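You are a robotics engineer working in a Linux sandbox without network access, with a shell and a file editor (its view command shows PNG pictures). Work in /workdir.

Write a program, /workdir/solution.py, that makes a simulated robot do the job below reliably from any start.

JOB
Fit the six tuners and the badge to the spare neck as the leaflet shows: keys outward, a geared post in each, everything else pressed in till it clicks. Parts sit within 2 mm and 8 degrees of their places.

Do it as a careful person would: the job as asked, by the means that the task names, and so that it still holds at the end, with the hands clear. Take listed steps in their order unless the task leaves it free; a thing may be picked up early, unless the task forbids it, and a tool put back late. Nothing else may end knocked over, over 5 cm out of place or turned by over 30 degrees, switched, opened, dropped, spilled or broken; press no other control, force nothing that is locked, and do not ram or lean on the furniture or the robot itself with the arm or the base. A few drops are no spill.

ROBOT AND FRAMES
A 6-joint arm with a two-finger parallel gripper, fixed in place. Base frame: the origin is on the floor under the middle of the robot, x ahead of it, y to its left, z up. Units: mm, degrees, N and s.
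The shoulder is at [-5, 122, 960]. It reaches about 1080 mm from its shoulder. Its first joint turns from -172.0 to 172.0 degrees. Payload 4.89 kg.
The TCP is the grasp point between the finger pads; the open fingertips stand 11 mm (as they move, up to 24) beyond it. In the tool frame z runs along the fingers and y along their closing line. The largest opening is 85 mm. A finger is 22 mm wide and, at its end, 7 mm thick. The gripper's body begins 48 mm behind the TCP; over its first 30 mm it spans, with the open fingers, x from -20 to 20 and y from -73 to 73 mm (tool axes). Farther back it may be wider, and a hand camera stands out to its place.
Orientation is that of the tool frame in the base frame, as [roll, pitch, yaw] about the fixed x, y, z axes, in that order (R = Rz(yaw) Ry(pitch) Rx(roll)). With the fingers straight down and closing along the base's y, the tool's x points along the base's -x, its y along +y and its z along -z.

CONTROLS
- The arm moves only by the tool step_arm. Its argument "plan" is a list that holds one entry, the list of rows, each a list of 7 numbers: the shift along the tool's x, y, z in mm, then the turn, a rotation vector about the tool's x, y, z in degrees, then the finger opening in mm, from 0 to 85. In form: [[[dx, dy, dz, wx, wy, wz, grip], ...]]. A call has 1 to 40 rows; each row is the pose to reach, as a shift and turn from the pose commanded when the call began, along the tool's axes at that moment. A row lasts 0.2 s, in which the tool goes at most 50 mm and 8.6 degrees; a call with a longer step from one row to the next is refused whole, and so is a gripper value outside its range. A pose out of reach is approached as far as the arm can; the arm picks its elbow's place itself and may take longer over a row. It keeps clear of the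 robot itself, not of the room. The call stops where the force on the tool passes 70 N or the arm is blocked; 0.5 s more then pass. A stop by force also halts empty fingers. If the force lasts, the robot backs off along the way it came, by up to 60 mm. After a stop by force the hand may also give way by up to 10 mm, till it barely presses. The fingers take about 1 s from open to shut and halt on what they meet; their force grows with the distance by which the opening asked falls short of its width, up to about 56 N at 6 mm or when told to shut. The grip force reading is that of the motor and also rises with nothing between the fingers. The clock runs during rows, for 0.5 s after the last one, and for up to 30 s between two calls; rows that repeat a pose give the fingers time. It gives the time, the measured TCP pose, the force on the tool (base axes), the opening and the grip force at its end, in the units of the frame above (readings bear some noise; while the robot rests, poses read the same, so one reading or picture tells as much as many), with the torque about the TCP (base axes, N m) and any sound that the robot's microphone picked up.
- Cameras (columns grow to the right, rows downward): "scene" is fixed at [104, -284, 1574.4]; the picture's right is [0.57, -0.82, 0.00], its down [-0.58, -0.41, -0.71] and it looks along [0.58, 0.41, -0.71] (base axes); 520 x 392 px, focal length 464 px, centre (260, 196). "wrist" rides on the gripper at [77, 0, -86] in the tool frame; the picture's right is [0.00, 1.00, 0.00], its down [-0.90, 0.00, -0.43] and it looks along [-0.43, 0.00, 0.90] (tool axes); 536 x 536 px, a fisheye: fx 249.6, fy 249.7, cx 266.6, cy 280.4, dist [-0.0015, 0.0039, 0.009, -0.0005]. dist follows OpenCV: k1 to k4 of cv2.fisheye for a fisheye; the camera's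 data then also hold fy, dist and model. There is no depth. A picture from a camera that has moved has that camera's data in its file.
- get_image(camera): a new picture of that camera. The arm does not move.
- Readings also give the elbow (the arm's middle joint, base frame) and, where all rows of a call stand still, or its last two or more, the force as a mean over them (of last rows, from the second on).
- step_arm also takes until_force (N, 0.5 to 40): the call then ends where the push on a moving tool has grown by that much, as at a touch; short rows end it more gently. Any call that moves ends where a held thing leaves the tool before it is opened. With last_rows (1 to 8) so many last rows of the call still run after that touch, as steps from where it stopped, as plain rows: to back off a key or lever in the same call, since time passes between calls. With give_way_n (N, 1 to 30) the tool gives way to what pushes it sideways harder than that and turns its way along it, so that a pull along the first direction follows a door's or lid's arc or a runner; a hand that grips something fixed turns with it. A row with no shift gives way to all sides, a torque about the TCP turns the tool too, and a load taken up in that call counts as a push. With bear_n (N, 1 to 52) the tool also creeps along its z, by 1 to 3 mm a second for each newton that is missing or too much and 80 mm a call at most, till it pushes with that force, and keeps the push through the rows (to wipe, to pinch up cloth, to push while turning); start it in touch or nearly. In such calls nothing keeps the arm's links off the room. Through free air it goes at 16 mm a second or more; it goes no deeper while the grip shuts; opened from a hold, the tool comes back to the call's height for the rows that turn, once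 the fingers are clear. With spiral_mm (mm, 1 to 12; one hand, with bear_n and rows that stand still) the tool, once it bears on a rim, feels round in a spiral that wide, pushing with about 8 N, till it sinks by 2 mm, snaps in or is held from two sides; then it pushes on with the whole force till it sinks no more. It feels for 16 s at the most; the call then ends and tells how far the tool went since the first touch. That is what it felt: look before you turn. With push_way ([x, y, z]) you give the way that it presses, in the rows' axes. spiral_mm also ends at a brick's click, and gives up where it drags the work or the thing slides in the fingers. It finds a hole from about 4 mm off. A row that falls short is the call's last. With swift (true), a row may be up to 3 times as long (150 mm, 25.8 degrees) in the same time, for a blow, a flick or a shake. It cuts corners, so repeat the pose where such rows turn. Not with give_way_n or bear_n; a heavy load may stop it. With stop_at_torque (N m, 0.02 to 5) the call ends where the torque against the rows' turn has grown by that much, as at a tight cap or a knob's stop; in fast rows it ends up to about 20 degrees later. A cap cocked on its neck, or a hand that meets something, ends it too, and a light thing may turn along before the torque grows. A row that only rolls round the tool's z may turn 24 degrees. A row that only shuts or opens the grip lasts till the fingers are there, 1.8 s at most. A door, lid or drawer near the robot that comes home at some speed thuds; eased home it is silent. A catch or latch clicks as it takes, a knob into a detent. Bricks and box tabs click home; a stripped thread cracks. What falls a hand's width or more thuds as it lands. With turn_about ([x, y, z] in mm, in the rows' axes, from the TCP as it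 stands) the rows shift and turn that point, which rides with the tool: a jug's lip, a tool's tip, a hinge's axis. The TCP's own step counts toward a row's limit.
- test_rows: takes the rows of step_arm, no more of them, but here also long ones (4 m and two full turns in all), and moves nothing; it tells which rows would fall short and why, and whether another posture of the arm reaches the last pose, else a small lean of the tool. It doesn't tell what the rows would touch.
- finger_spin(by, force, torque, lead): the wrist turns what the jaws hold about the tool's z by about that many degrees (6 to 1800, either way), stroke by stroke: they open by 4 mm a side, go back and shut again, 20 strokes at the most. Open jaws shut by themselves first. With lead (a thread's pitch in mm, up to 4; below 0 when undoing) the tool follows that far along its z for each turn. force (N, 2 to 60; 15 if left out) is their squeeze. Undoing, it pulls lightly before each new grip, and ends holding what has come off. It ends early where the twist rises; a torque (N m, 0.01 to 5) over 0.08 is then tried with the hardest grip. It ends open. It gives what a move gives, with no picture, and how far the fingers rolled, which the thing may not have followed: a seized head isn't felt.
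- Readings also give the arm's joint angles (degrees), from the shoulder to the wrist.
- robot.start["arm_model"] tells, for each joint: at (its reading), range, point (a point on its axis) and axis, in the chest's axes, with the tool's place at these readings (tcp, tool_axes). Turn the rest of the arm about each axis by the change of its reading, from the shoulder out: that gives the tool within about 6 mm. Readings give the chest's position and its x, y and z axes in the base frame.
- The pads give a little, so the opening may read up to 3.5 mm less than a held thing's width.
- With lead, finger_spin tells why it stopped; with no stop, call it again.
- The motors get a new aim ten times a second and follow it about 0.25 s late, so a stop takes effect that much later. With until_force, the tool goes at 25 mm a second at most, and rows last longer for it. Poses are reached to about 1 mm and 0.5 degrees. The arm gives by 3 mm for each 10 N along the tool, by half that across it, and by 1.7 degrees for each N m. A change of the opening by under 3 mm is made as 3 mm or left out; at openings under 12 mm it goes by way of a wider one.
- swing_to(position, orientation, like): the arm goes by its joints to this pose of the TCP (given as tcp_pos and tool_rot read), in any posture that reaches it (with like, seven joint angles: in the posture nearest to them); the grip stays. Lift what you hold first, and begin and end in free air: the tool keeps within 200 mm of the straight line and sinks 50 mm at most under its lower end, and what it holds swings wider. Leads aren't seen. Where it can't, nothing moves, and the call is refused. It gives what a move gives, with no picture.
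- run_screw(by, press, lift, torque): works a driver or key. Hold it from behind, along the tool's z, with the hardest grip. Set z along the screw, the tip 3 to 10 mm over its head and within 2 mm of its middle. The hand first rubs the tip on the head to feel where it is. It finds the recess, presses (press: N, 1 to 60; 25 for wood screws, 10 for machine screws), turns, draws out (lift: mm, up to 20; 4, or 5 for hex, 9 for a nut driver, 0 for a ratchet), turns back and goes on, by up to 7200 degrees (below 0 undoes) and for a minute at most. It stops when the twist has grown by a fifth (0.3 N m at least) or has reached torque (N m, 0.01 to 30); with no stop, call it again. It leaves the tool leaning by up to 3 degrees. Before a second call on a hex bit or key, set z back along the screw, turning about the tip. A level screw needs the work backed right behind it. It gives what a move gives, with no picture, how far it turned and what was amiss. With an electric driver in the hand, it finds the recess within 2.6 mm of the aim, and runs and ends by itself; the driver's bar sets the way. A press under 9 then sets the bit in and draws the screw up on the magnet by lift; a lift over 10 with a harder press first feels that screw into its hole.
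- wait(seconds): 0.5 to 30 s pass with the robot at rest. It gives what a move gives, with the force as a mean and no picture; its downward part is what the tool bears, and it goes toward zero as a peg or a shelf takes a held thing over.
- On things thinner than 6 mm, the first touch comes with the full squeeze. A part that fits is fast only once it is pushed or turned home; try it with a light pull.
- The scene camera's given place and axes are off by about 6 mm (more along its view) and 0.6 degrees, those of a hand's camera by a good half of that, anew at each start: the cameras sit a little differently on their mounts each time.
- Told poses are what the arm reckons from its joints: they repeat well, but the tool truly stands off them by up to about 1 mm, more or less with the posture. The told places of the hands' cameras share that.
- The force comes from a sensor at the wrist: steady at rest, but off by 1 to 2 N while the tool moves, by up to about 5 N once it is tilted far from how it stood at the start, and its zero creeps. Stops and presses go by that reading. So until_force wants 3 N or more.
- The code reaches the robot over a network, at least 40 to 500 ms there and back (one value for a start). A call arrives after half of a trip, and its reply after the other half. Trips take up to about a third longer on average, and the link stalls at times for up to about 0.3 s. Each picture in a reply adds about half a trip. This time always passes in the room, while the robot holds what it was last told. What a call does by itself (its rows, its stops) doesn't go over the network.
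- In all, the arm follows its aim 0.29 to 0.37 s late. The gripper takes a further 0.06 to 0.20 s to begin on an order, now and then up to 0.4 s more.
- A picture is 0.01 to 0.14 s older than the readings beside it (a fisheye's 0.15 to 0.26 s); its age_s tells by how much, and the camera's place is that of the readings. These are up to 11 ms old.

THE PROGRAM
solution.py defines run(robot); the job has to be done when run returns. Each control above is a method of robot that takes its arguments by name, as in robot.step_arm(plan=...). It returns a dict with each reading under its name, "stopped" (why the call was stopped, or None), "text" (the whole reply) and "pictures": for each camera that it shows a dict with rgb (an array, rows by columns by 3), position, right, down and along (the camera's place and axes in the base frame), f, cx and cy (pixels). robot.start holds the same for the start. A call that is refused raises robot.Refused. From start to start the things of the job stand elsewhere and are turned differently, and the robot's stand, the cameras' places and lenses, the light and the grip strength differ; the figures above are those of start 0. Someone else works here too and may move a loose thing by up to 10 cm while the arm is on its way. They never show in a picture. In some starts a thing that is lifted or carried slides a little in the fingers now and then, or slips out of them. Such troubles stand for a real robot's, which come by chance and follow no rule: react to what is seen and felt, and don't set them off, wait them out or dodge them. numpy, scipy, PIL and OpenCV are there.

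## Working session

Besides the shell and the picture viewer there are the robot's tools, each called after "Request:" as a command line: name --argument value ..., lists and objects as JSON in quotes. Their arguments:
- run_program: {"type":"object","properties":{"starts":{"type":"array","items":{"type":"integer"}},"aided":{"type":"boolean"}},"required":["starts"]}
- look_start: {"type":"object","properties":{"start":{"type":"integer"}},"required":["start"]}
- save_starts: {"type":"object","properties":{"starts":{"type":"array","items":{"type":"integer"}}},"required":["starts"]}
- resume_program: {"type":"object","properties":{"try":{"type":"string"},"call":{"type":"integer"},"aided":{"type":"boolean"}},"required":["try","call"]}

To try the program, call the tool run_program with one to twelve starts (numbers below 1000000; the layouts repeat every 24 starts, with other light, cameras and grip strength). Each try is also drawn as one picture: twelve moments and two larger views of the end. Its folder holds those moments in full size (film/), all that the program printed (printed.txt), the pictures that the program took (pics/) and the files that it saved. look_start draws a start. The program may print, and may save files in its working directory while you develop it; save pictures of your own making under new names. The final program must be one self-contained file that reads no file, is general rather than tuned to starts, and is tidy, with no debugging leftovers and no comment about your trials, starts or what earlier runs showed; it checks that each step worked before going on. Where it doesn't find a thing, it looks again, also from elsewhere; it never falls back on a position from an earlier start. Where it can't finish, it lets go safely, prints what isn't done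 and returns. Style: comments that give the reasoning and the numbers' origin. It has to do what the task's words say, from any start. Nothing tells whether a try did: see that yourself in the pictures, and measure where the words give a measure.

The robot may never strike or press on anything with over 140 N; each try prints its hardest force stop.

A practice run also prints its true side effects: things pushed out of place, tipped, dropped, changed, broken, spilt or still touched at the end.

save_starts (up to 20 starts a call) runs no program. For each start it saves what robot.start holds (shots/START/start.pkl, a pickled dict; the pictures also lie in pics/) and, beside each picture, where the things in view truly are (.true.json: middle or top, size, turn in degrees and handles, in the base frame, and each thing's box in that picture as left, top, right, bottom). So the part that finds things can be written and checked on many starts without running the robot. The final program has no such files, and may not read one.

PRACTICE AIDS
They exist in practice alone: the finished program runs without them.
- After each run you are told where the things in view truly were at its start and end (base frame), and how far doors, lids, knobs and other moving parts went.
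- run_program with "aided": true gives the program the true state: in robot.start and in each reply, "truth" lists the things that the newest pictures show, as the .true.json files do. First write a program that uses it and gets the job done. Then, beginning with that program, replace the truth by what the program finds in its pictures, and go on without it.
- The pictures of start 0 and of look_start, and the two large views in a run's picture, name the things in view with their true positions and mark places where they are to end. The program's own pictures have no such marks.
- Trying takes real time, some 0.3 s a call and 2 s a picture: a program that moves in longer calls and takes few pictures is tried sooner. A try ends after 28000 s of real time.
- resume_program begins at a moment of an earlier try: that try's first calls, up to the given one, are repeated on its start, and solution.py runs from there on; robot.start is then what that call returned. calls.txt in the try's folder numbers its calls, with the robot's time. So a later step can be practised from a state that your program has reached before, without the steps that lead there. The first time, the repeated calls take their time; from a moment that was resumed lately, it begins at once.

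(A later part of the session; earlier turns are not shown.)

```bash
cd /workdir; cat src/70_planning.py
```

```text
# ---------------------------------------------------------------- planning

class Cloud:
    """Surface points in small bundles, so that most of them need not be tested one by one."""

    def __init__(self, *groups):
        """Each group is (points, margin); the margin covers the gaps between the points."""
        bundles = [(bundle, margin) for points, margin in groups for bundle in self.split(points)]
        self.points, self.margins = (np.array(column) for column in zip(*bundles))
        self.centres = (self.points.min(1) + self.points.max(1)) / 2
        self.radii = np.linalg.norm(self.points - self.centres[:, None], axis=2).max(1) + self.margins

    def split(self, points, size=40):
        if len(points) <= size:
            return [np.resize(points, (size, 3))]
        order = np.argsort(points[:, np.ptp(points, axis=0).argmax()])
        return [bundle for half in np.array_split(points[order], 2) for bundle in self.split(half)]

    def clearance(self, frames, solids, enough):
        """For each frame, the least distance to the solids, capped at enough."""
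        if len(frames) > 400:
            return np.concatenate([self.clearance(block, solids, enough) for block in blocks(frames, 400)])
        least = np.full(len(frames), float(enough))
        centres = carry(frames, self.centres)
        reach = (np.linalg.norm(self.centres, axis=1) + self.radii).max() + enough
        for solid in solids:
            near = np.flatnonzero((least > 2 * GRAZE) & (solid.distance(frames[:, :3, 3]) < reach))
            if len(near):
                rows, bundles = np.nonzero(solid.distance(centres[near]) - self.radii < least[near, None])
                gaps = solid.distance(carry(frames[near[rows]], self.points[bundles])).min(1) - self.margins[bundles]
                np.minimum.at(least, near[rows], gaps)
        return least


@functools.cache
def hand_cloud(opening, slim=0):
    return Cloud(*zip((shape.surface for shape in hand(opening)), (0, 2 - slim / 2, 5 - slim)))


def stances_of(tilts):
    """Ways to hold the hand: tilted ahead or back by these angles, and to either side."""
    stances = np.array([tool_pose((0, 0, 0), 0, tilt) @ pose(axes=turn(EX * aside))
                        for tilt, aside in lattice(tilts, [-42, -21, 0, 21, 42])])
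    return stances[angle(stances[:, :3, 2], -EZ) < STEEPEST]


STEEPEST = 63  # tilted further, the gripper's body would come down on the bench
STANCES = stances_of(np.arange(-42, STEEPEST, 4))  # to let a part go in


@functools.cache
def lowest_of_hand(opening, slim):
    """How high the hand's lowest point is over the TCP in each of STANCES."""
    cloud = hand_cloud(opening, slim)
    return (cloud.points @ STANCES[:, 2, :3].T - cloud.margins[:, None, None]).min((0, 1))


@functools.cache
def part_cloud(kind):
    return Cloud((kind.surface, 0))


def crowding(clearance):
    """The cost of a clearance. Under 1 mm, the arm's own error, the fingers may graze: a last resort."""
    return np.where(clearance < GRAZE, np.inf, 7 / np.maximum(clearance, 1) + 20 * np.maximum(1 - clearance, 0))


APPROACH = 30  # the last stretch to and from a grip runs along the fingers
GRAZE = -1.5   # the arm gives this much under a push of 5 to 10 N
OPEN = 50      # with this much room round a part, any grip will do
SAFE = 78      # height over the bench for travel; the tallest thing, a fitted cap, stands 67 high


def gaping(width):
    """The opening with which to approach: 4.5 mm to spare on each side, three times the usual error."""
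    return width + 9 if width else 0


def uprighting(rise):
    """The cost of a part whose axis rises by this sine. A grip rights it by 50 degrees; 90 more take another."""
    return np.maximum(np.degrees(np.arccos(np.clip(rise, -1, 1))) - 22, 0) / 3


@functools.cache
def fates(kind):
    """What it costs to let a part go on the bench with each of SIGHTS pointing up."""
    # It rolls the way that lowers its centre of mass fastest; the mean of its surface is near that.
    levers, ups = kind.surface.mean(0) - kind.hull, SIGHTS
    for _ in range(600):
        heights = ups @ levers.T
        touching = np.exp((heights - heights.max(1, keepdims=True)) / 0.1)
        rolling = (ups @ kind.ups.T).max(1, keepdims=True) < np.cos(np.radians(7))
        ups = unit(ups - 0.002 * rolling * touching @ levers / touching.sum(1, keepdims=True))
    fall = (SIGHTS @ levers.T).max(1) - heights.max(1)
    # One that leans backward is so barely balanced that it counts as lying on its back.
    costs = uprighting(np.where(ups[:, 2] < -0.2, -1, ups[:, 2]))
    # The part may be 13 degrees off in the fingers.
    alike = SIGHTS @ SIGHTS.T > np.cos(np.radians(13))
    return alike @ costs / alike.sum(1) + fall / 2


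def raised(frames, heights, grips):
    """For each grip, the tool poses that hold the part at these heights over the frames, and what the fall costs."""
    targets = np.concatenate([shifted(frames, height * EZ) for height in heights])
    costs = np.repeat(0.5 * (np.array(heights) - heights[0]), len(frames))
    return targets @ grips[:, None], np.tile(costs, (len(grips), 1))


@dataclasses.dataclass
class Pinch:
    """Tool poses in a part's frame that grip it across one width, and what each costs in itself."""
    width: int
    tools: np.ndarray
    costs: np.ndarray
    on_wall: bool = False


def square_pinch(width, frames, low, high, others, skew=0):
    """The fingers close along the y of any of the frames, on a piece that spans from low to high in their z.

    They spare the other pieces, and may lean, so that a part that lies askew goes in upright.
    They meet the piece on two lines, skew mm to either side.
    """
    width = round(width)
    tip = fingertip(width)
    # Each end of the piece is approached from its own half of the directions.
    end, lean, aside, depth = lattice([0, 1], np.arange(-90, 91, 10), [-7.5, -4, 0, 4, 7.5], [1, 2.5, 4, 5.5, 7]).T
    anchors = EZ * np.where(end, high - 4, low + 4)[:, None]
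    tools = pose(anchors, turn(EY * (180 * end + lean)[:, None])) @ pose(np.c_[-aside, 0 * aside, depth - tip])
    lines = carry(inverse(tools), lattice([-skew, skew], [0], np.arange(low + 0.125, high, 0.25)))
    padded = (abs(lines[..., 0]) < 10.5) & (lines[..., 2] < tip - 0.5)
    # The more of the lines the pads cover, the less the part can swivel.
    length = np.minimum(0.25 * padded.reshape(len(tools), 2, -1).sum(2).min(1), 15)
    firm = length >= 4
    tools = (frames[:, None] @ tools[firm]).reshape(-1, 4, 4)
    costs = np.tile(22 / length[firm] + (aside[firm] / 8) ** 2, len(frames))
    room = np.minimum(*(hand_cloud(opening).clearance(tools, others, 4) for opening in (width, gaping(width))))
    return Pinch(width, tools[room > 1], (costs + 0.6 * (crowding(room) - crowding(4)))[room > 1])


@functools.cache
def round_pinch(kind, piece, spin):
    on_wall = piece is kind.wall
    others = kind.solids[2:] if on_wall else [solid for solid in kind.solids if solid is not piece]
    frames = flat_pose(0, 0, 0, spin) @ SPINS[:None if kind.keyed else 1]
    return dataclasses.replace(square_pinch(2 * piece.radius, frames, piece.low, piece.high, others), on_wall=on_wall)


def level_pinch(thing, piece):
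    """A pinch on a round piece, with its steps round the part so placed that one has both fingertips equally low."""
    x, y, z = thing.frame[2, :3]
    return round_pinch(thing.shape, piece, 3 * round(np.degrees(np.arctan2(y, x)) / 3) % 15 if abs(z) < 0.99 else 0)


@functools.cache
def key_pinch(kind):
    """A pinch on the faces of a tuner's key. Its shank is thinner, and so not in the way."""
    cup, spigot, barrel, _, key, *tab = kind.solids
    half, widest = KEY[1]
    faces = pose((key.corners[:, 0].mean(), widest, (key.low + key.high) / 2), np.array([EY, EZ, EX]).T)
    return square_pinch(key.high - key.low, faces @ SPINS[::12], 2 - half, half - 2, [cup, spigot, barrel, *tab], 3)


@functools.lru_cache(maxsize=4)
def rough_pinches(thing):
    """Pinches on whatever two spots of a part face each other as it lies, in steps of 4 mm in width."""
    kind, found = thing.shape, []
    stances = stances_of(np.arange(-36, 61, 12))
    frames = inverse(thing.frame) @ (pose(thing.middle) @ SPINS[:, None] @ stances).reshape(-1, 4, 4)
    points = carry(inverse(frames), kind.surface).astype(np.float32)
    x, y, z = np.moveaxis(points, 2, 0)
    for aside, depth in lattice(np.arange(-28, 29, 7), np.arange(-6, 15, 4)).tolist():
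        # The same spots must be met first if the pads are 1.5 mm off.
        within = np.minimum(11 - abs(x - aside), depth - z)
        reach = np.where(within > -1.5, [y, -y], -np.inf)
        met = (reach > reach.max(2, keepdims=True) - 0.8) & (within > 1.5)
        good = met.any(2).all(0)
        one, other = (met[:, good, :, None] * points[good]).sum(2) / met[:, good].sum(2)[..., None]
        width, slant = (one - other)[:, 1], angle(one - other, EY)
        places = np.c_[np.full(len(one), aside), (one + other)[:, 1] / 2, depth - fingertip(width)]
        # A part twists out of a shallow or slanting bite, and one held off its middle may swivel.
        bite = np.minimum((met * within).max(2).min(0)[good], 8)
        costs = 4 + 24 / bite + slant / 3 + np.linalg.norm(one + other, axis=1) / 12
        holds = (slant < 15) & (width > 8)
        found.append(((frames[good] @ pose(places))[holds], costs[holds], 4 * np.rint(width[holds] / 4)))
    tools, costs, widths = map(np.concatenate, zip(*found))
    return [Pinch(round(width), tools[widths == width], costs[widths == width]) for width in np.unique(widths)]


@dataclasses.dataclass
class Plan:
    cost: float = np.inf
    pick: np.ndarray = None    # the tool's pose as it grips
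    target: np.ndarray = None  # the part's frame as it is let go
    width: int = 0             # between the pads; 0 if the shut fingers drag the part
    on_wall: bool = False      # whether they hold it by its round wall


class Planner:
    def __init__(self, arm, bench):
        self.arm, self.bench = arm, bench
        self.hub = bench.frame @ tool_pose((-130, 30, 220))  # well clear of everything
        self.failed = []  # tool poses of grips that did not work
        self.slim = 0     # how much is taken off the generous outlines of the gripper's body and the arm

    def room(self, tools, opening, solids, enough):
        """The hand's and the arm's clearance at each pose; below 0 where it is out of reach."""
        _, fine, links = self.arm.linkage.solve(tools)
        least = np.full(len(tools), 2 * GRAZE)
        if fine.any():
            # The wrist's and the forearm's housings are under 55 mm in radius.
            arm = np.min([solid.distance(links[fine]).min(1) for solid in solids], 0) - 55 + self.slim
            cloud = hand_cloud(round(opening), self.slim)
            least[fine] = np.minimum(arm, cloud.clearance(tools[fine], solids, enough))
        return least

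    def height(self, frames, shape):
        """How far the shape's lowest point is over the bench."""
        return (frames[..., 2, :3] @ shape.hull.T).min(-1) + frames[..., 2, 3] - self.bench.frame[2, 3]

    def aloft(self, tools, load=None):
        """The tool poses raised until the fingers, open or shut, and their load are at a safe height."""
        lowest = np.minimum(self.height(tools, hand(85)[0]), self.height(tools, hand(13)[0]))
        if load:
            lowest = np.minimum(lowest, self.height(tools @ load.frame, load.shape))
        return shifted(tools, EZ * np.maximum(SAFE - lowest, 0)[..., None])

    def turning(self, tools):
        """How many degrees the last joint must turn to get there, and whether it is in reach."""
        joints, fine, _ = self.arm.linkage.solve(tools)
        return abs(joints[..., 5] - self.arm.linkage.solve(self.arm.tool)[0][5]), fine

    def effort(self, tools, width, easy_tilt):
        """What a pose costs before its neighbours are minded: its tilt, and the turn to get there."""
        tilts = angle(tools[..., :3, 2], -EZ)
        costs = np.full(tilts.shape, np.inf)
        live = tilts < STEEPEST
        live[live] = self.height(tools[live], hand(gaping(width))[0]) > 0.9
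        turns, fine = self.turning(tools[live])
        fine &= self.turning(self.aloft(tools[live]))[1]
        costs[live] = np.where(fine, (tilts[live] / easy_tilt) ** 2 + turns / 150, np.inf)
        return costs

    def crowded(self, tools, costs, width, solids):
        """These costs, with that of the room round the fingers: open, shut, and on their ways in and out."""
        live = np.isfinite(costs)
        tools, least = tools[live], np.full(live.sum(), 7.0)
        back = tools @ pose(-APPROACH * EZ)
        trials = [(poses, gaping(width)) for poses in (tools, back, self.aloft(back))]
        for poses, opening in trials + [(tools, width), (shifted(tools, 25 * EZ), width)] * bool(width):
            fits = least > GRAZE
            if fits.any():
                least[fits] = np.minimum(least[fits], self.room(poses[fits], opening, solids, 7))
        costs = costs.copy()
        costs[live] += crowding(least)
        return costs

    def setbacks(self, tools):
        """The cost of being within 15 mm and about 25 degrees of grips that did not work."""
        return sum(10 * (np.linalg.norm((tools - failed)[..., :3, :] / (0.4, 0.4, 0.4, 15), axis=-2).max(-1) < 1)
                   for failed in self.failed)

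    def grasp(self, thing, pinch, placings, easy_tilt, best):
        """The best way to grip the thing and let it go again, if it beats the best so far.

        For each grip, placings gives the tool poses in which the part may be let go, and their costs.
        """
        solids, spins = self.bench.solids(but=[thing]), thing.shape.spins
        picks = thing.frame @ spins @ pinch.tools[:, None]
        pick_costs = self.effort(picks, pinch.width, 35) + self.setbacks(picks) + pinch.costs[:, None]

        def placed(grips):
            places, costs = placings(pinch.tools[grips])
            return places, costs + self.effort(places, pinch.width, easy_tilt)

        # Clearances are slow to work out, so the grips are tried in order of their lower bounds.
        bounds = pick_costs.min(1) + 2 * crowding(7)
        for grips in blocks(np.flatnonzero(bounds < best.cost), 100):
            bounds[grips] += placed(grips)[1].min(1)
        for grips in blocks(np.argsort(bounds), 120 // len(spins)):
            if bounds[grips[0]] >= best.cost:
                break
            here = self.crowded(picks[grips], pick_costs[grips], pinch.width, solids)
            places, so_far = placed(grips)
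            so_far += here.min(1)[:, None]
            worth = (so_far + crowding(7) < best.cost) & (so_far <= np.sort(so_far)[:, :32].max(1, keepdims=True))
            totals = self.crowded(places, np.where(worth, so_far, np.inf), pinch.width, solids)
            k, j = np.unravel_index(totals.argmin(), totals.shape)
            if totals[k, j] < best.cost:
                pick = picks[grips[k], here[k].argmin()]
                best = Plan(totals[k, j], pick, places[k, j] @ inverse(pick) @ thing.frame, pinch.width, pinch.on_wall)
        return best

    def fitting(self, thing, seat):
        """The best way to take the thing straight to its seat."""
        kind = thing.shape
        # The fingers are wider than the cup, so they let a post go with its gear over the rim, more so if they lean.
        # The badge is thin; they may meet the head once its stem is well in.
        heights = {POST: (10.5, 17), BADGE: (2.5,)}.get(kind, (0,))
        placings = functools.partial(raised, seat @ kind.spins, heights)
        return self.grasp(thing, level_pinch(thing, kind.wall), placings, 15, Plan())

    def setting_aside(self, thing, limit=np.inf):
        """The best way to lay the thing in the open, more upright if it needs that, for under this cost."""
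        bench, kind, best = self.bench, thing.shape, Plan(limit)
        holes = [hole for hole in bench.sockets(POST) if all(one.distance(hole + 4 * EZ) > 12 for one in bench.loose)]
        if kind is POST and holes:
            frames = (pose(np.array(holes))[:, None] @ SPINS[::2]).reshape(-1, 4, 4)
            best = self.grasp(thing, level_pinch(thing, kind.wall), functools.partial(raised, frames, [6]), 35, best)
        # A part that has room already gains little from being moved, unless it ends more upright.
        roomy = self.openness(thing.middle[None], bench.solids(but=[thing]), OPEN)[0] >= OPEN
        outcomes = fates(kind) + 20 * (roomy & (fates(kind) > uprighting(thing.frame[2, 2]) - 3))
        spots = self.free_spots([thing])
        pinches = [level_pinch(thing, piece) for piece in kind.solids[:2]] + ([key_pinch(kind)] if kind.keyed else [])
        for pinch in pinches + rough_pinches(thing):
            placings = functools.partial(self.releases, kind, outcomes, spots, pinch.width)
            best = self.grasp(thing, pinch, placings, 35, best)
        return Plan() if best.pick is None else best

    def releases(self, kind, outcomes, spots, width, grips):
        """For each grip, the tool poses at these spots from which the part settles best, and their costs."""
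        ups = np.einsum("gij,tj->gti", grips[:, :3, :3], STANCES[:, 2, :3])
        # The TCP's height as the part touches the bench, and as the hand comes within 2 mm of it.
        resting = (ups * grips[:, None, :3, 3]).sum(2) - (ups @ kind.hull.T).min(2)
        heights = np.maximum(resting, 2 - lowest_of_hand(gaping(width), self.slim))
        costs = outcomes[nearest_sight(ups)] + (heights - resting) / 2 + abs(STANCES[:, 2, 1]) * 4
        chosen = np.argsort(costs + (angle(STANCES[:, :3, 2], -EZ) / 35) ** 2)[:, :6:5]
        heights, costs = (np.take_along_axis(values, chosen, 1) for values in (heights, costs))
        stands = (pose(spots[:, :3])[:, None] @ SPINS[::2]).reshape(-1, 4, 4)
        tools = stands @ shifted(STANCES[chosen], heights[..., None] * EZ)[:, :, None]
        # The next grip comes from the part's upper side; the hand has most room and reach if that faces the robot.
        tops = (tools @ inverse(grips)[:, None, None])[..., :3, :3] @ kind.ups[0]
        away = (tops * unit((stands[:, :3, 3] - self.arm.linkage.base) * (1, 1, 0))).sum(-1)
        costs = costs[..., None] + 6 * np.maximum(away + 0.7, 0) + np.repeat(spots[:, 3], len(SPINS[::2]))
        return tools.reshape(-1, 2 * len(stands), 4, 4), costs.reshape(-1, 2 * len(stands))

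    def laying_down(self, load, width):
        """The frame in which to let go of a part that is in the hand already."""
        kind, grips = load.shape, inverse(load.frame)[None]
        (tools,), (costs,) = self.releases(kind, fates(kind), self.free_spots([]), width, grips)
        costs += self.effort(tools, width, 35)
        return tools[np.lexsort([costs, self.crowded(tools, costs, width, self.bench.solids())])[0]] @ load.frame

    def dragging(self, thing):
        """Where the shut fingertips can bear on the thing, and where they then draw it to get it into the open."""
        solids = self.bench.solids(but=[thing])
        points = carry(thing.frame, thing.shape.surface)
        # Points that face up, off the edges; the highest in each 6 mm square.
        tops = points[thing.distance(points - 2.5 * EZ) < -1.5]
        tops = tops[np.argsort(-tops[:, 2])]
        tops = tops[np.unique(np.rint(tops[:, :2] / 6), axis=0, return_index=True)[1]]
        # A tilted fingertip bears with its rear edge.
        stances = np.array([tool_pose((0, 0, 0), yaw, tilt) @ pose((-11 * np.sign(tilt), 0, -fingertip(0)))
                            for yaw, tilt in lattice(np.arange(0, 360, 15), np.arange(-36, 49, 12))])
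        tools = np.concatenate([shifted(stances, top) for top in tops])
        costs = self.effort(tools, 0, 35) + self.setbacks(tools) + np.repeat(
            (points[:, 2].max() - tops[:, 2]) / 4 + np.linalg.norm(tops - thing.middle, axis=1) / 10, len(stances))
        costs = self.crowded(tools, costs, 0, solids)
        order = np.argsort(costs)[:min(np.isfinite(costs).sum(), 60)]
        tools, costs = tools[order], costs[order]
        shifts = np.concatenate([SPINS[:, :3, 0] * far for far in (20, 35, 55)])
        shifts = shifts[self.passable(thing, shifts + 2 * EZ, 2 * EZ, solids)]
        # It is the round wall that has to come into the open.
        gains = self.openness(thing.frame[:3, 3] + shifts, solids, OPEN) - np.linalg.norm(shifts, axis=1) / 6
        # Dragging is less sure than a grip, and it topples a post that stands on its gear.
        costs += 45 + uprighting(thing.frame[2, 2]) + 35 * (thing.shape is POST and abs(thing.frame[2, 2]) > 0.9)
        best = Plan()
        for k in np.argsort(-gains)[:12 * bool(len(tools))]:
            room = np.min([self.room(shifted(tools, share * shifts[k]), 0, solids, 7) for share in (0.3, 0.6, 1)], 0)
            totals = costs + crowding(room) + (OPEN - gains[k]) / 4
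            if totals.min() < best.cost:
                best = Plan(totals.min(), tools[totals.argmin()], shifted(thing.frame, shifts[k]))
        return best

    def tamping(self, point):
        """The best upright pose in which the shut fingertips touch this point, or None."""
        tools = tool_pose(point + EZ * fingertip(0)) @ SPINS
        above = shifted(tools, 4 * EZ)
        costs = self.crowded(above, self.effort(above, 0, 15), 0, self.bench.solids())
        return tools[costs.argmin()] if costs.min() < np.inf else None

    def passable(self, thing, ends, starts, solids):
        """Whether the thing can move straight between these offsets without getting tighter than it lies."""
        steps = starts + (ends - starts) * np.linspace(0, 1, 13)[:, None, None]
        frames = pose(thing.frame[:3, 3] + steps.reshape(-1, 3), thing.frame[:3, :3])
        room = part_cloud(thing.shape).clearance(frames, solids[1:], 1.5).reshape(steps.shape[:2])
        return room.min(0) > np.maximum(room[0], -2) - 0.5

    def way_out(self, thing, tool, width):
        """Two offsets to pass before the part is lifted: a little up, then sideways.

        That frees it from under an overhang, and leaves the bench's edge, over which a part would be lost if it fell.
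        """
        solids = self.bench.solids(but=[thing])
        shifts = np.vstack([np.zeros(3)] + [SPINS[::2, :3, 0] * far for far in (8, 16, 26, 40, 65, 100)])
        # Just off the ground, or over the tray or the rack; in any case out of its socket.
        rises = np.maximum([3, 25, 45], (thing.shape.lead + 5) * self.bench.in_socket(thing))
        rises = np.repeat(rises, len(shifts))[:, None] * EZ
        ends = rises + np.tile(shifts, (3, 1))
        stops = 0 * ends + 1.5 * EZ, rises, ends, ends * (1, 1, 0) + 70 * EZ
        blocked = sum(~self.passable(thing, end, start, solids) for start, end in zip(stops, stops[1:]))
        offsets = np.stack([(rises + ends) / 2, ends, ends + 15 * EZ, ends + 35 * EZ])
        room = self.room(pose(tool[:3, 3] + offsets.reshape(-1, 3), tool[:3, :3]), width, solids, 4)
        inland = self.bench.local(thing.middle + np.stack([rises, ends]))[..., 0] - EDGE
        peril = np.maximum(120 - inland, 0) / 15
        costs = (20 * blocked + np.minimum(crowding(room.reshape(4, -1).min(0)), 60) + peril[1]
                 + rises[:, 2] / SAFE * peril[0] + np.linalg.norm(ends, axis=1) / 40)
        return rises[costs.argmin()], ends[costs.argmin()]

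    def openness(self, points, solids, enough):
        """How much room there is over these places. The bench's edge counts at 0.7 of its distance."""
        points = points * (1, 1, 0) + (self.bench.frame[2, 3] + np.array([10, 35, 60]))[:, None, None] * EZ
        room = np.min([solid.distance(points).min(0) for solid in solids[1:]], 0)
        return np.minimum(np.minimum(room, enough), 0.7 * (self.bench.local(points[0])[:, 0] - EDGE))

    def free_spots(self, but):
        """Three open places to lay a part down, as rows of x, y, z and cost. A hand that leans wants 85 mm of room."""
        spots = carry(self.bench.frame, lattice(np.arange(-215, -70, 10), np.arange(-130, 520, 10), [0]))
        far = np.maximum(np.linalg.norm(spots - self.arm.linkage.base, axis=1) - 850, 0)
        costs, chosen = (85 - self.openness(spots, self.bench.solids(but), 85) + far / 3) / 6, []
        for _ in range(3):
            chosen.append(np.r_[spots[costs.argmin()], costs.min()])
            costs[np.linalg.norm(spots - chosen[-1][:3], axis=1) < 100] = np.inf
        return np.array(chosen) - (0, 0, 0, chosen[0][3])

    def route(self, goal, load=None):
        """Waypoints to the goal that keep the arm, the hand and its load clear, or None."""
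        start, opening = self.arm.aim, np.clip(self.arm.width, 0, 85)
        # A floor over the parts also clears those that have not been seen.
        solids = self.bench.solids() + [box((-300, 425), (-700, 690), (0, 52)).placed(self.bench.frame)]
        hub = self.hub[:3, 3]

        def room(tools):
            least = self.room(tools, opening, solids, 10)
            if load:
                least = np.minimum(least, part_cloud(load.shape).clearance(tools @ load.frame, solids, 10))
            return least

        def detours(tool):
            return [[]] + [[shifted(tool, share * (hub - tool[:3, 3]) + 20 * EZ)] for share in (0.12, 0.4, 1)]

        needed = min(room(np.array([start, goal])).min(), 10) - 1.5
        ways = sorted(itertools.product(enumerate(detours(start)), ([], [self.hub]), enumerate(detours(goal))),
                      key=lambda way: way[0][0] + way[2][0] + 5 * len(way[1]))
        for (_, first), middle, (_, last) in ways:
            stops = [start, *first, *middle, *last, goal]
            tools = np.concatenate([self.arm.linkage.path(a, b, 12) for a, b in zip(stops, stops[1:])])
            if room(tools).min() > max(needed, -1.5):
                return stops[1:]
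        return None

    def outlook(self, point, distance, bearing, avoid):
        """A safe tool pose that shows the point clear of the fingers, or None.

        It is as nearly upright as may be, faces about this bearing, and keeps 55 mm from the eyes to avoid.
        """
        axes = np.array([tool_pose((0, 0, 0), yaw_of(self.bench.frame) + bearing + yaw, tilt)[:3, :3]
                         for yaw, tilt in lattice(np.arange(0, 360, 15), [0, -15, 12, 24, 36, 46])])
        offsets = lattice([5, 40], [0, 45, -45], [distance, distance + 35])
        tools = self.aloft(pose(point - np.einsum("aij,oj->aoi", axes, offsets), axes[:, None]).reshape(-1, 4, 4))
        costs = np.linalg.norm(turn_of(axes[0].T @ axes), axis=1)[:, None] + np.abs(offsets - offsets[0]).sum(1) / 3
        eyes = (tools @ self.arm.mount)[:, :3, 3]
        good = self.turning(tools)[1]
        for eye in avoid:
            good &= np.linalg.norm(eyes - eye, axis=1) > 55
        order = np.argsort(np.where(good, costs.ravel(), np.inf))[:good.sum()]
        solids, hiders = self.bench.solids(), self.bench.hiders(point)
        for batch in blocks(order, 30):
            for k in batch[self.room(tools[batch], 85, solids, 12) > 10]:
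                if not hidden(point, eyes[k], hiders):
                    return tools[k]
        return None
```

```bash
cd /workdir; cat src/75_worker.py src/80_job.py
```

```text
# ---------------------------------------------------------------- the hand's work

def between_pads(kind, frame):
    """A part's frame in the tool's, once the flat pads have centred its round wall."""
    axes = swing(frame[:3, 2], frame[:3, 2] * (1, 0, 1)) @ frame[:3, :3]
    return pose(carry(frame, kind.pivot) * (1, 0, 1) - axes @ kind.pivot, axes)


class Worker:
    """Looking, taking and putting. Each step checks its outcome and raises Setback if it is wrong."""

    def __init__(self, arm, bench):
        self.arm, self.bench, self.planner = arm, bench, Planner(arm, bench)
        self.load, self.width = None, 0  # the part in the hand, in the tool's frame, and its width there
        self.lost = []                   # parts that have gone astray, each where it was last known

    def ill_held(self):
        # The pads give by up to 3.5 mm.
        return self.load is not None and not -4 < self.arm.width - self.width < 2.5

    def check_load(self):
        if self.ill_held():
            raise Setback(f"the {self.load.shape.name} is not in the fingers as it should be")

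    def move(self, *goals):
        stopped = self.arm.move(*goals)
        self.check_load()
        if stopped:
            raise Setback(stopped)

    def feel(self, *goals, force=5, pace=2.0):
        """Creep through the goals until something is touched. Returns how far short of the last that was.

        At 2 mm a row the arm's lag lets it run on by 3 mm, which it yields under 10 N.
        """
        stopped = self.arm.move(*goals, pace=pace, until_force=force)
        self.check_load()
        return np.linalg.norm(self.arm.tool[:3, 3] - goals[-1][:3, 3]) if stopped else 0

    def press(self, force, rows=None, **options):
        """Bear straight down."""
        way = self.arm.aim[:3, :3].T @ -EZ
        self.arm.send([self.arm.aim] * 5 if rows is None else rows, bear_n=force, push_way=way.tolist(), **options)
        self.check_load()

    def travel(self, goal):
        stops = self.planner.route(goal, self.load)
        if stops is None:
            raise Setback("there is no clear way")
        self.move(*stops)

    def back_off(self):
        """From wherever a step ended, get the hand to a safe height."""
        if self.ill_held():
            # What the fingers hold in free air has only shifted, and is not to be dropped from there.
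            width = np.clip(self.arm.width, 0, 85)
            if width > 4 and self.planner.room(self.arm.tool[None], width, self.bench.solids(), 12)[0] > 10:
                self.width = width
            else:
                self.lost.append(self.let_go())
        # After a hard push the arm has up to 27 mm of spring to undo, so the first move may fall short.
        for _ in range(2):
            if self.planner.aloft(self.arm.aim, self.load)[2, 3] > self.arm.aim[2, 3] + 3:
                back = self.arm.aim if self.load else self.arm.aim @ pose(-APPROACH * EZ)
                self.arm.move(back, self.planner.aloft(back, self.load), pace=10)

    def look_at(self, point, distance=72, bearings=(-110, 0, 110)):
        """Views of the point, one along each bearing, as far as they can be had.

        A disc that is seen from one side only looks the same as one tilted the other way.
        """
        views = []
        for bearing in bearings:
            goal = self.planner.outlook(point, distance, bearing, [view.eye for view in views])
            stops = None if goal is None else self.planner.route(goal)
            if stops:
                self.move(*stops)
                if self.arm.opening < 85:
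                    self.arm.grip(85)
                views.append(self.arm.look())
        return views

    def approach(self, thing, plan):
        """Bring the fingers to the planned pose at a loose part. Returns the part's frame as it then shows."""
        kind, back = thing.shape, plan.pick @ pose(-APPROACH * EZ)
        self.arm.grip(gaping(plan.width))
        self.travel(self.planner.aloft(back))
        if self.feel(back, force=8, pace=5) > 3:
            raise Setback(f"something is in the way to the {kind.name}")
        # A last look from this posture cancels the arm's own error, and shows if the part has been moved.
        # One view cannot tell the height, so that is kept.
        score, frame = refine(kind, thing.frame, [self.arm.look()], hiders=self.bench.hiders(thing.middle),
                              slack=(2, 2, 0.02, 0.02, 0.02, 3))
        if score < 0.3 * thing.score:
            raise Setback(f"the {kind.name} is no longer where it was")
        pick = frame @ inverse(thing.frame) @ plan.pick
        if self.feel(pick @ pose(-APPROACH / 2 * EZ), pick) > 3:
            raise Setback(f"the fingers met something on their way to the {kind.name}")
        return frame

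    def take(self, thing, plan):
        """Grip a loose part and lift it."""
        kind = thing.shape
        frame = self.approach(thing, plan)
        self.arm.grip(0)
        self.bench.loose.remove(thing)
        held = inverse(self.arm.tool) @ frame
        self.load = Thing(kind, between_pads(kind, held) if plan.on_wall else held, thing.score)
        # The width of any other grip is known to 2 mm only; none is under 5.
        self.width = plan.width if plan.on_wall else np.clip(self.arm.width, max(plan.width - 2, 5), plan.width + 1)
        self.check_load()
        stops = [shifted(self.arm.aim, offset) for offset in self.planner.way_out(thing, self.arm.aim, plan.width)]
        if self.feel(*stops, self.planner.aloft(stops[-1], self.load), force=20, pace=5) > 5:
            self.lost.append(self.let_go())
            raise Setback(f"the {kind.name} is caught on something")

    def drag(self, thing, plan):
        """Draw a part into the open under the shut fingertips, whose rubber holds it better than the bench does."""
        frame, shift = self.approach(thing, plan), (plan.target - thing.frame)[:3, 3]
        self.press(8)
        self.press(8, self.arm.linkage.path(self.arm.aim, shifted(self.arm.aim, shift), 3))
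        self.bench.loose.remove(thing)
        self.bench.loose.append(Thing(thing.shape, shifted(frame, shift), thing.score))
        self.back_off()

    def regard_load(self, doubtful):
        """Measure how the part sits in the fingers, as it may have slid or swivelled.

        Shifts along the line of sight hardly show. The pads let it turn about their closing line and its own axis.
        """
        kind, frame = self.load.shape, self.load.frame
        view, tool = self.arm.look(), self.arm.tool
        sight = unit((self.load.middle - self.arm.mount[:3, 3]) * (1, 0, 1))
        axes = block_diag(*(tool[:3, :3] @ np.array([np.cross(EY, way), EY, way]).T for way in (sight, frame[:3, 2])))
        # A post's faint shaft misleads a wide search, so that waits until there is doubt.
        slips = lattice([0, -3, 3, -6, 6], [0, -8, 8, -16, 16])[:None if doubtful or kind is not POST else 1]
        fits = [refine(kind, shifted(tool @ swivelled(kind, frame, swivel * EY), slide * axes[:3, 0]), [view],
                       slack=(3, 0.1, 0.5, 0.1, 2 if kind.keyed else 0.5, 5), axes=axes)[1] for slide, swivel in slips]
        # A slip has to fit clearly better than none, the more so the plainer the part's outline is.
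        merits = np.array([support(kind, fit, [view]) for fit in fits])
        merits[0] += (0.1 if kind.keyed else 0.6) * abs(merits[0])
        self.load = Thing(kind, between_pads(kind, inverse(tool) @ fits[merits.argmax()]), self.load.score)

    def short_of(self, target):
        """How far the load is over this frame."""
        return (self.arm.tool @ self.load.frame - target)[2, 3]

    def hover(self, target):
        """Carry the load to a safe height over the target frame."""
        over = shifted(target, EZ * (self.load.shape.lead + 6))
        self.travel(self.planner.aloft(over @ inverse(self.load.frame), self.load))

    def lower(self, target):
        """Take the load straight down until it is at the target frame or touches."""
        goal = target @ inverse(self.load.frame)
        self.feel(shifted(goal, EZ * (self.load.shape.lead + 6)), goal)

    def let_go(self):
        """Open the fingers. Returns the part where it was let go."""
        thing = Thing(self.load.shape, self.arm.tool @ self.load.frame, self.load.score)
        self.load = None
        self.arm.grip(min(gaping(max(self.width, self.arm.width)), 85))
        return thing

    def twist(self, target):
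        """Turn a tuner to and fro under a light push until its pin, which allows 1.5 degrees, drops into its hole."""
        pivot = pose((self.arm.tool @ self.load.frame)[:3, 3])
        for by in (2.5, -5, 7.5, -10):
            if not 2.7 < self.short_of(target) < 7.5:
                return
            turns = pose(axes=turn(EZ * by * np.minimum(np.arange(1, 10) / 6, 1)[:, None]))
            self.press(8, pivot @ turns @ inverse(pivot) @ self.arm.aim)

    def insert(self, target, within):
        """Get the load into its hole, to within so many mm of the target frame, feeling round for it if need be."""
        kind = self.load.shape
        for again in (False, True):
            self.hover(target)
            self.regard_load(again)
            self.lower(target)
            # On the hole's rim it is within 3 mm of its lead.
            if self.short_of(target) > kind.lead + 5:
                self.lost.append(Thing(kind, target))
                raise Setback(f"something lies over the {kind.name}'s place")
            # A harder push on the rim would swivel the part in the fingers.
            if self.short_of(target) > min(within, 3):
                self.press(10, spiral_mm=5 if again else 3)
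            if kind.keyed:
                self.twist(target)
            if self.arm.clicked or self.short_of(target) < within:
                return
            self.back_off()
            if not self.load:
                break
        raise Setback(f"the {kind.name} does not go in")

    def set_aside(self, target):
        """Lay the load on the bench, or stand a post in the rack."""
        if self.load.shape is POST and self.bench.in_socket(Thing(POST, target)):
            self.insert(target, 26)
        else:
            self.hover(target)
            self.lower(target)
        self.bench.loose.append(self.let_go())
        self.back_off()

    def tamp(self, thing):
        """Press a part home with the shut fingertips, as a grip slides before a stiff fit gives."""
        touch = self.planner.tamping(carry(thing.frame, EZ * thing.shape.bounds[1, 2]))
        if touch is None:
            raise Setback(f"there is no room to press the {thing.shape.name} home")
        self.arm.grip(0)
        self.travel(self.planner.aloft(shifted(touch, 10 * EZ)))
        self.feel(touch)
        # The fits take up to 45 N, and the push takes a second to build up.
        self.press(52, [self.arm.aim] * 10)
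        self.back_off()


# ---------------------------------------------------------------- the job

def locate(arm):
    """Find the neck and calibrate the hand's camera on it. Returns (the neck's frame, the views taken)."""
    def look_from(neck, eye, yaw=0, tilt=0):
        goal = neck @ tool_pose((0, 0, 0), yaw, tilt)
        goal[:3, 3] = carry(neck, eye) - goal[:3, :3] @ arm.mount[:3, 3]
        if not arm.linkage.solve(goal)[1]:
            return []
        stopped = arm.move(goal)
        if stopped:
            raise Setback(stopped)
        return [arm.look()]

    # The neck's contrast is 0.45 or more; the red carpet reaches 0.25.
    contrast, neck = find_neck([View(picture) for picture in arm.robot.start["pictures"].values()])
    for along in (60, -40, 160):
        if contrast < 0.3:
            neck = flat_pose(*(arm.linkage.base + (700, along, 0))[:2], BENCH_HEIGHT)
        contrast, neck = find_neck(look_from(neck, (-120, along, 320)) or [arm.look()])
        if contrast < 0.3:
            continue
        views = []
        for yaw, tilt, height in ((0, 0, 210), (60, 22, 175), (75, 0, 195), (140, 0, 195), (0, -12, 220),
                                  (-140, 0, 195), (-75, 0, 195), (-60, 22, 175), (0, 25, 165)):
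            views += look_from(neck, turn(EZ * yaw) @ (-45 - 1.5 * tilt, 0, height) - 15 * EY, yaw, tilt)
        holes = max((find_holes(neck, view, 60) for view in views[:3]), key=lambda found: found[0])[1]
        solution = calibrate(views, flat_pose(*holes[:3, 3], yaw_of(holes)), arm.mount)
        if solution:
            neck, arm.mount = solution
            return neck, views
    raise Setback("the neck was not found")


class Job:
    def __init__(self, arm, neck):
        self.arm, self.bench = arm, Bench(neck)
        self.worker = Worker(arm, self.bench)
        self.planner = self.worker.planner
        # Each new search looks from another side, so that glare and shadows fall elsewhere.
        self.bearings = itertools.cycle((0, 100, -100))

    def sweep(self, points, bearing):
        """One view of each of these points of the bench that lies in the open."""
        return [view for point in points[self.bench.free(points)]
                for view in self.worker.look_at(point, 135, [bearing])]

    def survey(self, views=()):
        """Look the whole bench over, in rows close enough for every place to show in several views."""
        bench, views, ys, bearing = self.bench, list(views), np.arange(-330, 500, 135), next(self.bearings)
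        for rows in ([(-65, ys[::-1]), (-195, ys)], [(65, ys[::-1]), (180, ys)]):
            for x, row in rows:
                views += self.sweep(carry(bench.frame, lattice([x], row, [0])), bearing)
            # The far rows pass near the leaflet, so it is looked for before them too.
            bench.find_fixtures(views)
        bench.loose = []
        bench.find_parts(views, [kind for kind in KINDS if bench.vacant(kind)])
        bench.find_parts(views, [kind for kind in KINDS if bench.lacks(kind)], thorough=True)

    def search_for(self, thing):
        """Look for a part, lying any way, within 130 mm of where it was: it may have been moved by 100."""
        bench, kind = self.bench, thing.shape
        # One that left the fingers over its seat may well have fallen in.
        if any(self.finish(kind, seat) for seat in bench.vacant(kind)
               if np.linalg.norm((seat[:3, 3] - thing.frame[:3, 3])[:2]) < 15):
            return
        x, y, _ = bench.local(thing.middle)
        views = self.worker.look_at(carry(bench.frame, (x, y, 20)), 90, (-110, 110))
        views += self.sweep(carry(bench.frame, lattice([x - 70, x + 70], [y - 100, y, y + 100], [0])), 0)
        if bench.fixtures_stand(views):
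            bench.find_parts(views, [kind], thing.middle, 130, thorough=True)
            bench.admit([bench.fit(thing, views)])
        else:
            self.survey(views)

    def inspect(self, thing):
        """Look closely from three sides. Returns the part as it really lies."""
        bench = self.bench
        bench.tried.append(thing.middle)
        found = bench.identify(thing, self.worker.look_at(thing.top))
        bench.loose.remove(thing)
        if found:
            bench.loose = [other for other in bench.loose if not other.overlaps(found)] + [found]
        if not found or found.shape is not thing.shape:
            # One that never was clear is not worth a search.
            if thing.score > CLEAR + 0.05:
                self.worker.lost.append(thing)
            raise Setback(f"there is no {thing.shape.name} where one was expected")
        return found

    def choose(self, kind):
        """The most promising loose part of this kind. One on or by the head comes first, as it is in the way."""
        bench = self.bench
        if all(bench.tries(thing) % 4 == 3 for thing in bench.parts(kind)):
            self.survey()
        urgent = [thing for thing in bench.likely() if HEAD_HOLES.distance(bench.local(thing.middle)) < 50]
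        return max(bench.parts(kind), default=None, key=lambda thing: bench.promise(thing) + 0.5 * (thing in urgent))

    def plan(self, thing, seat, detour):
        """The plans to fit the part, and to move it to a better place, with the detour's cost added to that."""
        planner = self.planner
        # In a tight corner, the outlines of the hand and the arm are drawn ever closer.
        for planner.slim in (0, 4, 8, 12):
            fitting = Plan() if seat is None else planner.fitting(thing, seat)
            # No move costs less than 6.
            moving = planner.setting_aside(thing, fitting.cost - detour) if fitting.cost - detour > 6 else Plan()
            if min(fitting.cost - detour, moving.cost) > 30:
                moving = min(moving, planner.dragging(thing), key=lambda plan: plan.cost)
            moving.cost += detour
            if min(fitting.cost, moving.cost) < np.inf:
                return fitting, moving
        raise Setback(f"there is no room to grip the {thing.shape.name}")

    def bring(self, thing, seat, detour):
        """Fit the part. If that is harder by more than the detour, or no seat is given, move it to a better place."""
        worker, planner = self.worker, self.planner
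        fitting, moving = self.plan(thing, seat, detour)
        plan = moving if moving.cost < fitting.cost else fitting
        planner.failed.append(plan.pick)
        if not plan.width:
            worker.drag(thing, plan)
            return
        worker.take(thing, plan)
        planner.failed.pop()
        if plan is moving:
            worker.set_aside(plan.target)
        else:
            self.seat_load(seat, plan.target)

    def seat_load(self, seat, target):
        """Put the part in the hand into its seat, and see it home."""
        worker, kind = self.worker, self.worker.load.shape
        # With 9 of its shaft's 36 mm in the bore, a post drops home by itself. A click is due 2 mm short of the seat.
        worker.insert(target, (27 if kind is POST else 3.5) - (target - seat)[2, 3])
        if kind is not POST and not self.arm.clicked:
            worker.press(30)  # what a grip can push without sliding
        thing = worker.let_go()
        worker.back_off()
        if not self.finish(kind, seat, overhead=True):
            worker.lost.append(thing)
            raise Setback(f"the {kind.name} is not in its seat")

    def finish(self, kind, seat, overhead=False):
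        """If a part is in this seat, press it home where it still needs that. Returns whether it is then fitted."""
        bench, thing = self.bench, Thing(kind, seat, CLEAR)
        if kind is POST or not self.arm.clicked:
            if not (overhead and bench.shows_seated(kind, seat, [self.arm.look()])
                    or bench.shows_seated(kind, seat, self.worker.look_at(thing.top))):
                return False
        if kind is not POST:
            # One that clicks while it is cocked pops out as the hand leaves, and takes another push.
            for _ in range(3):
                if not self.arm.clicked:
                    self.worker.tamp(thing)
            if not self.arm.clicked:
                bench.loose.append(thing)
                raise Setback(f"the {kind.name} does not click, and has to be set in anew")
        self.arm.clicked = False
        bench.fitted.append(thing)
        bench.loose = [other for other in bench.loose if not other.overlaps(thing)]
        return True

    def free_hand(self):
        """Get the hand to a safe height, and empty."""
        worker = self.worker
        worker.back_off()
        if worker.load:
            worker.set_aside(self.planner.laying_down(worker.load, worker.width))

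    def persist(self, step, done, tries):
        """Repeat a step until it is done, recovering from setbacks. Returns whether it got done."""
        for attempt in range(tries):
            try:
                self.free_hand()
                while self.worker.lost:
                    self.search_for(self.worker.lost.pop())
                if not done():
                    step(attempt)
                if done():
                    return True
            except Setback as setback:
                print(f"Setback: {setback}.")
        return False

    def clear_head(self):
        """Move away the parts that would be hard to grip under the fitted keys."""
        bench = self.bench
        tuners = [Thing(kind, seat) for kind in (TREBLE, BASS) for seat in bench.vacant(kind)]

        @functools.cache
        def covered(thing):
            if min(tuner.distance(np.r_[thing.middle[:2], tuner.middle[2]]) for tuner in tuners) > 35:
                return False
            # An easy grip costs about 8, and 5 more are worth the extra move.
            limit = min(self.planner.setting_aside(thing).cost, 8 + uprighting(thing.frame[2, 2])) + 5
            bench.fitted = tuners
            plan = self.planner.setting_aside(thing, limit)
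            bench.fitted = []
            return plan.pick is None

        def step(_):
            thing = min(filter(covered, bench.likely()), key=lambda thing: self.planner.setting_aside(thing).cost)
            self.bring(self.inspect(thing), None, 0)

        self.persist(step, lambda: not any(map(covered, bench.likely())), 10)

    def fit_one(self, kind):
        """Fill one more seat with a part of this kind."""
        bench, count = self.bench, len(self.bench.fitted)

        def step(attempt):
            thing = self.choose(kind)
            if thing and (attempt < 5 or attempt % 5):
                self.bring(self.inspect(thing), bench.vacant(kind)[0], 10 + 2 * attempt)
            elif not any(self.finish(kind, seat) for seat in bench.vacant(kind)) and not thing:
                raise Setback(f"no loose {kind.name} is to be seen")

        if not self.persist(step, lambda: len(bench.fitted) > count, 30):
            raise Setback(f"a {kind.name} could not be fitted")

    def go_over(self):
        """If a pop has not been made good, press the parts again until it is. A push on a cap reaches its tuner."""
        due = sum(thing.shape is not POST for thing in self.bench.fitted)
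        tops = itertools.cycle(thing for thing in self.bench.fitted if thing.shape in (CAP, BADGE))
        if not self.persist(lambda _: self.worker.tamp(next(tops)), lambda: self.arm.clicks >= due, 14):
            raise Setback("a part has come loose and does not click again")

    def do(self, views):
        self.persist(lambda _: self.survey(views), lambda: self.bench.loose, 3)
        self.clear_head()
        for kind in KINDS:
            while self.bench.vacant(kind):
                self.fit_one(kind)
        self.go_over()

    def withdraw(self):
        """Lay down what the hand may still hold, and take it clear of the work."""
        self.worker.lost = []
        hub = self.planner.hub
        self.persist(lambda _: self.worker.travel(hub),
                     lambda: np.linalg.norm((self.arm.tool - hub)[:3, 3]) < 10, 4)


def run(robot):
    arm = Arm(robot)
    try:
        neck, views = locate(arm)
    except Setback as setback:
        print(f"Nothing is fitted: {setback}.")
        return
    job = Job(arm, neck)
    try:
        job.do(views)
        print("All parts are fitted.")
    except Setback as setback:
        undone = [f"{len(job.bench.vacant(kind))} x {kind.name}" for kind in KINDS if job.bench.vacant(kind)]
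        print(f"Stopping: {setback}. Not fitted: {', '.join(undone) or 'that part'}.")
    finally:
        job.withdraw()
```

```bash
cd /workdir; cat dev.py; wc -l runs/031_start217/dev.log; cat runs/031_start217/printed.txt | head -80; ls runs/031_start217 | head -20; ls runs/031_start217/film
```

```text
# ======== DEV ONLY
import pickle, time, traceback
_log = open('dev.log', 'w'); _pics = []; _t0 = time.time(); _S = {'neck': np.eye(4), 'depth': 0}
np.set_printoptions(precision=1, suppress=True, linewidth=200)
def _p(*a): print('%4.0f' % (time.time() - _t0), ' ' * _S['depth'], *a, file=_log, flush=True)
def _f(x):
    if isinstance(x, Thing):
        f = inverse(_S['neck']) @ x.frame
        return f"<{getattr(x.shape, 'name', '?')} {carry(f, x.shape.middle)} tilt {angle(f[:3, 2], EZ):.0f} key {np.degrees(np.arctan2(f[1, 1], f[0, 1])):.0f} s{x.score:.2f}>"
    if isinstance(x, Plan):
        return f"<plan {x.cost:.1f} w{x.width}" + (f" tilt {angle(x.pick[:3, 2], -EZ):.0f}" if x.pick is not None else '') + '>'
    if isinstance(x, Kind): return x.name
    if isinstance(x, np.ndarray) and x.shape == (4, 4): return f"@{(inverse(_S['neck']) @ x)[:3, 3]}"
    if isinstance(x, np.ndarray) and x.shape == (3,): return f"{carry(inverse(_S['neck']), x)}"
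    if isinstance(x, float): return '%.2f' % x
    if isinstance(x, (list, tuple, np.ndarray)): return f'[{len(x)}]'
    return str(x)[:40]
def _wrap(cls, name, before=True, after=True):
    fn = getattr(cls, name)
    def w(self, *a, **k):
        if before: _p('>' + name, *map(_f, a))
        _S['depth'] += 1
        try: r = fn(self, *a, **k)
        except Exception as e:
            _S['depth'] -= 1; _p('!' + name, repr(e)[:150]); raise
        _S['depth'] -= 1
        if after and r is not None: _p('<' + name, _f(r))
        return r
    setattr(cls, name, w)
for _n in 'survey search_for fit_one clear_head go_over withdraw'.split(): _wrap(Job, _n)
for _n in 'tamp drag'.split(): _wrap(Worker, _n)
for _n in 'inspect bring'.split(): _wrap(Job, _n, False)
_wrap(Worker, 'let_go', False); _wrap(Bench, 'fixtures_stand', False)
_take = Worker.take
def _take2(self, thing, plan):
    _p('take', _f(plan), '->', _f(Thing(thing.shape, plan.target)))
    try: _take(self, thing, plan)
    finally:
        if not plan.on_wall: _p('   width', self.arm.width, 'of', plan.width)
Worker.take = _take2
def _dev():
    send, look, init, regard, find_parts = Arm.send, Arm.look, Job.__init__, Worker.regard_load, Bench.find_parts
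    def send_(self, tools, **o):
        r = send(self, tools, **o); d = self.reading; _S['calls'] = _S.get('calls', 0) + 1
        if 'bear_n' in o or r or 'heard' in d['text']:
            extra = [l for l in d['text'].splitlines() if l.startswith('heard')]
            _p(f"send#{_S['calls']} t{d['time_s']}", {k: v for k, v in o.items() if k != 'push_way'}, _f(self.tool), 'off', self.tool[:3, 3] - tools[-1][:3, 3], 'tilt %.0f' % angle(self.tool[:3, 2], -EZ), 'F', d.get('mean force', d['force']), 'w', d['grip_width'], extra, (r or '').split(': ', 1)[-1][:45])
        return r
    def look_(self):
        r = self.call(self.robot.get_image, camera='wrist'); pic = r['pictures']['wrist']; _S['calls'] = _S.get('calls', 0) + 1
        _S['truth'] = r.get('truth'); v = View(pic, self.tool @ self.mount, self.tool, self.width); v.index = len(_pics)
        small = {k: x for k, x in pic.items() if k != 'rgb'}; cv2.imwrite(f'w{len(_pics):03d}.png', np.asarray(pic['rgb'])[..., 2::-1])
        _pics.append((small, self.tool, self.width, r.get('truth')))
        return v
    def init_(self, arm, neck):
        _S['neck'] = neck; _S['job'] = self; _p('neck', neck[:3, 3], yaw_of(neck), 'mount', arm.mount[:3, 3]); init(self, arm, neck)
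    def regard_(self, *A):
        a = self.load; regard(self, *A); b = self.load; d = inverse(a.frame) @ b.frame
        _S.setdefault('held', []).append((len(_pics) - 1, KINDS.index(a.shape), a.frame, b.frame))
        tr = [t for t in _S['truth'] or [] if np.linalg.norm(t['centre'] - carry(self.arm.tool, b.middle)) < 15]
        _p(f'regard pic{len(_pics) - 1} moved', b.middle - a.middle, a.frame[:3, :3] @ turn_of(d[:3, :3]), 'lean %.0f' % angle(b.frame[:3, 2], -EZ),
           *[f"truth-est {self.arm.tool[:3, :3].T @ (t['centre'] - carry(self.arm.tool, b.middle))} tilt {t.get('tilt')} vs {angle((self.arm.tool @ b.frame)[:3, 2], EZ):.0f}" for t in tr])
    def find_parts_(self, *a, **k):
        find_parts(self, *a, **k)
        for kind in a[1]: _p('found', *[_f(t).replace(kind.name, kind.name[:2]) for t in self.loose if t.shape is kind], k or '')
    Arm.send, Arm.look, Job.__init__, Worker.regard_load, Bench.find_parts = send_, look_, init_, regard_, find_parts_
    seated = Bench.shows_seated
    def seated_(self, kind, seat, views):
        r = seated(self, kind, seat, views); _S.setdefault('seated', []).append(([v.index for v in views], KINDS.index(kind), seat, r)); _p('seated', [v.index for v in views], r); return r
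    Bench.shows_seated = seated_
    global refine
    refine0 = refine
    def refine_(shape, frame, views, *a, **k):
        r = refine0(shape, frame, views, *a, **k)
        import sys
        if sys._getframe(1).f_code.co_name == 'approach':
            _p(f'lastlook pic{views[0].index} s{r[0]:.2f} moved', carry(r[1], shape.middle) - carry(frame, shape.middle), turn_of(r[1][:3, :3] @ frame[:3, :3].T))
            _S.setdefault('last', []).append((views[0].index, KINDS.index(shape), frame, r[1]))
        return r
    refine = refine_
_dev()
_run = run
def run(robot):
    try: _run(robot)
    except Exception: traceback.print_exc(file=_log); print(traceback.format_exc()[-400:])
    _p('end'); j = _S.get('job')
    pickle.dump(dict(pics=_pics, neck=_S['neck'], mount=j and j.arm.mount, held=_S.get('held'), seated=_S.get('seated'), last=_S.get('last'),
                     fixtures=j and [(list(Bench.USUAL).index(k), t.frame) for k, t in j.bench.fixtures.items()]), open('dev.pkl', 'wb'))
338 runs/031_start217/dev.log
Setback: the cap is not in the fingers as it should be.
Setback: the cap is no longer where it was.
Setback: the cap is not in its seat.
Setback: there is no cap where one was expected.
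Setback: there is no cap where one was expected.
Setback: the cap is not in the fingers as it should be.
Setback: the cap is not in the fingers as it should be.
Setback: the cap is not in the fingers as it should be.
Setback: no loose cap is to be seen.
Setback: no loose cap is to be seen.
Setback: there is no cap where one was expected.
Setback: no loose cap is to be seen.
Setback: there is no cap where one was expected.
Setback: no loose cap is to be seen.
Setback: no loose cap is to be seen.
Setback: no loose cap is to be seen.
Setback: there is no cap where one was expected.
Setback: there is no cap where one was expected.
Setback: there is no cap where one was expected.
Setback: no loose cap is to be seen.
Setback: no loose cap is to be seen.
Setback: no loose cap is to be seen.
Setback: no loose cap is to be seen.
Setback: no loose cap is to be seen.
Setback: no loose cap is to be seen.
Setback: no loose cap is to be seen.
Setback: no loose cap is to be seen.
Setback: no loose cap is to be seen.
Setback: no loose cap is to be seen.
Stopping: a cap could not be fitted. Not fitted: 1 x cap, 1 x badge.
Setback: there is no clear way.
Setback: there is no clear way.
Setback: there is no clear way.
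Setback: there is no clear way.
calls.txt
dev.log
dev.pkl
film
film.png
pics
printed.txt
solution.py
w000.png
w001.png
w002.png
w003.png
w004.png
w005.png
w006.png
w007.png
w008.png
w009.png
w010.png
w011.png
00_0s.png
01_50s.png
02_139s.png
03_269s.png
04_435s.png
05_680s.png
06_985s.png
07_1224s.png
08_1510s.png
09_1982s.png
10_2440s.png
11_3013s.png
```

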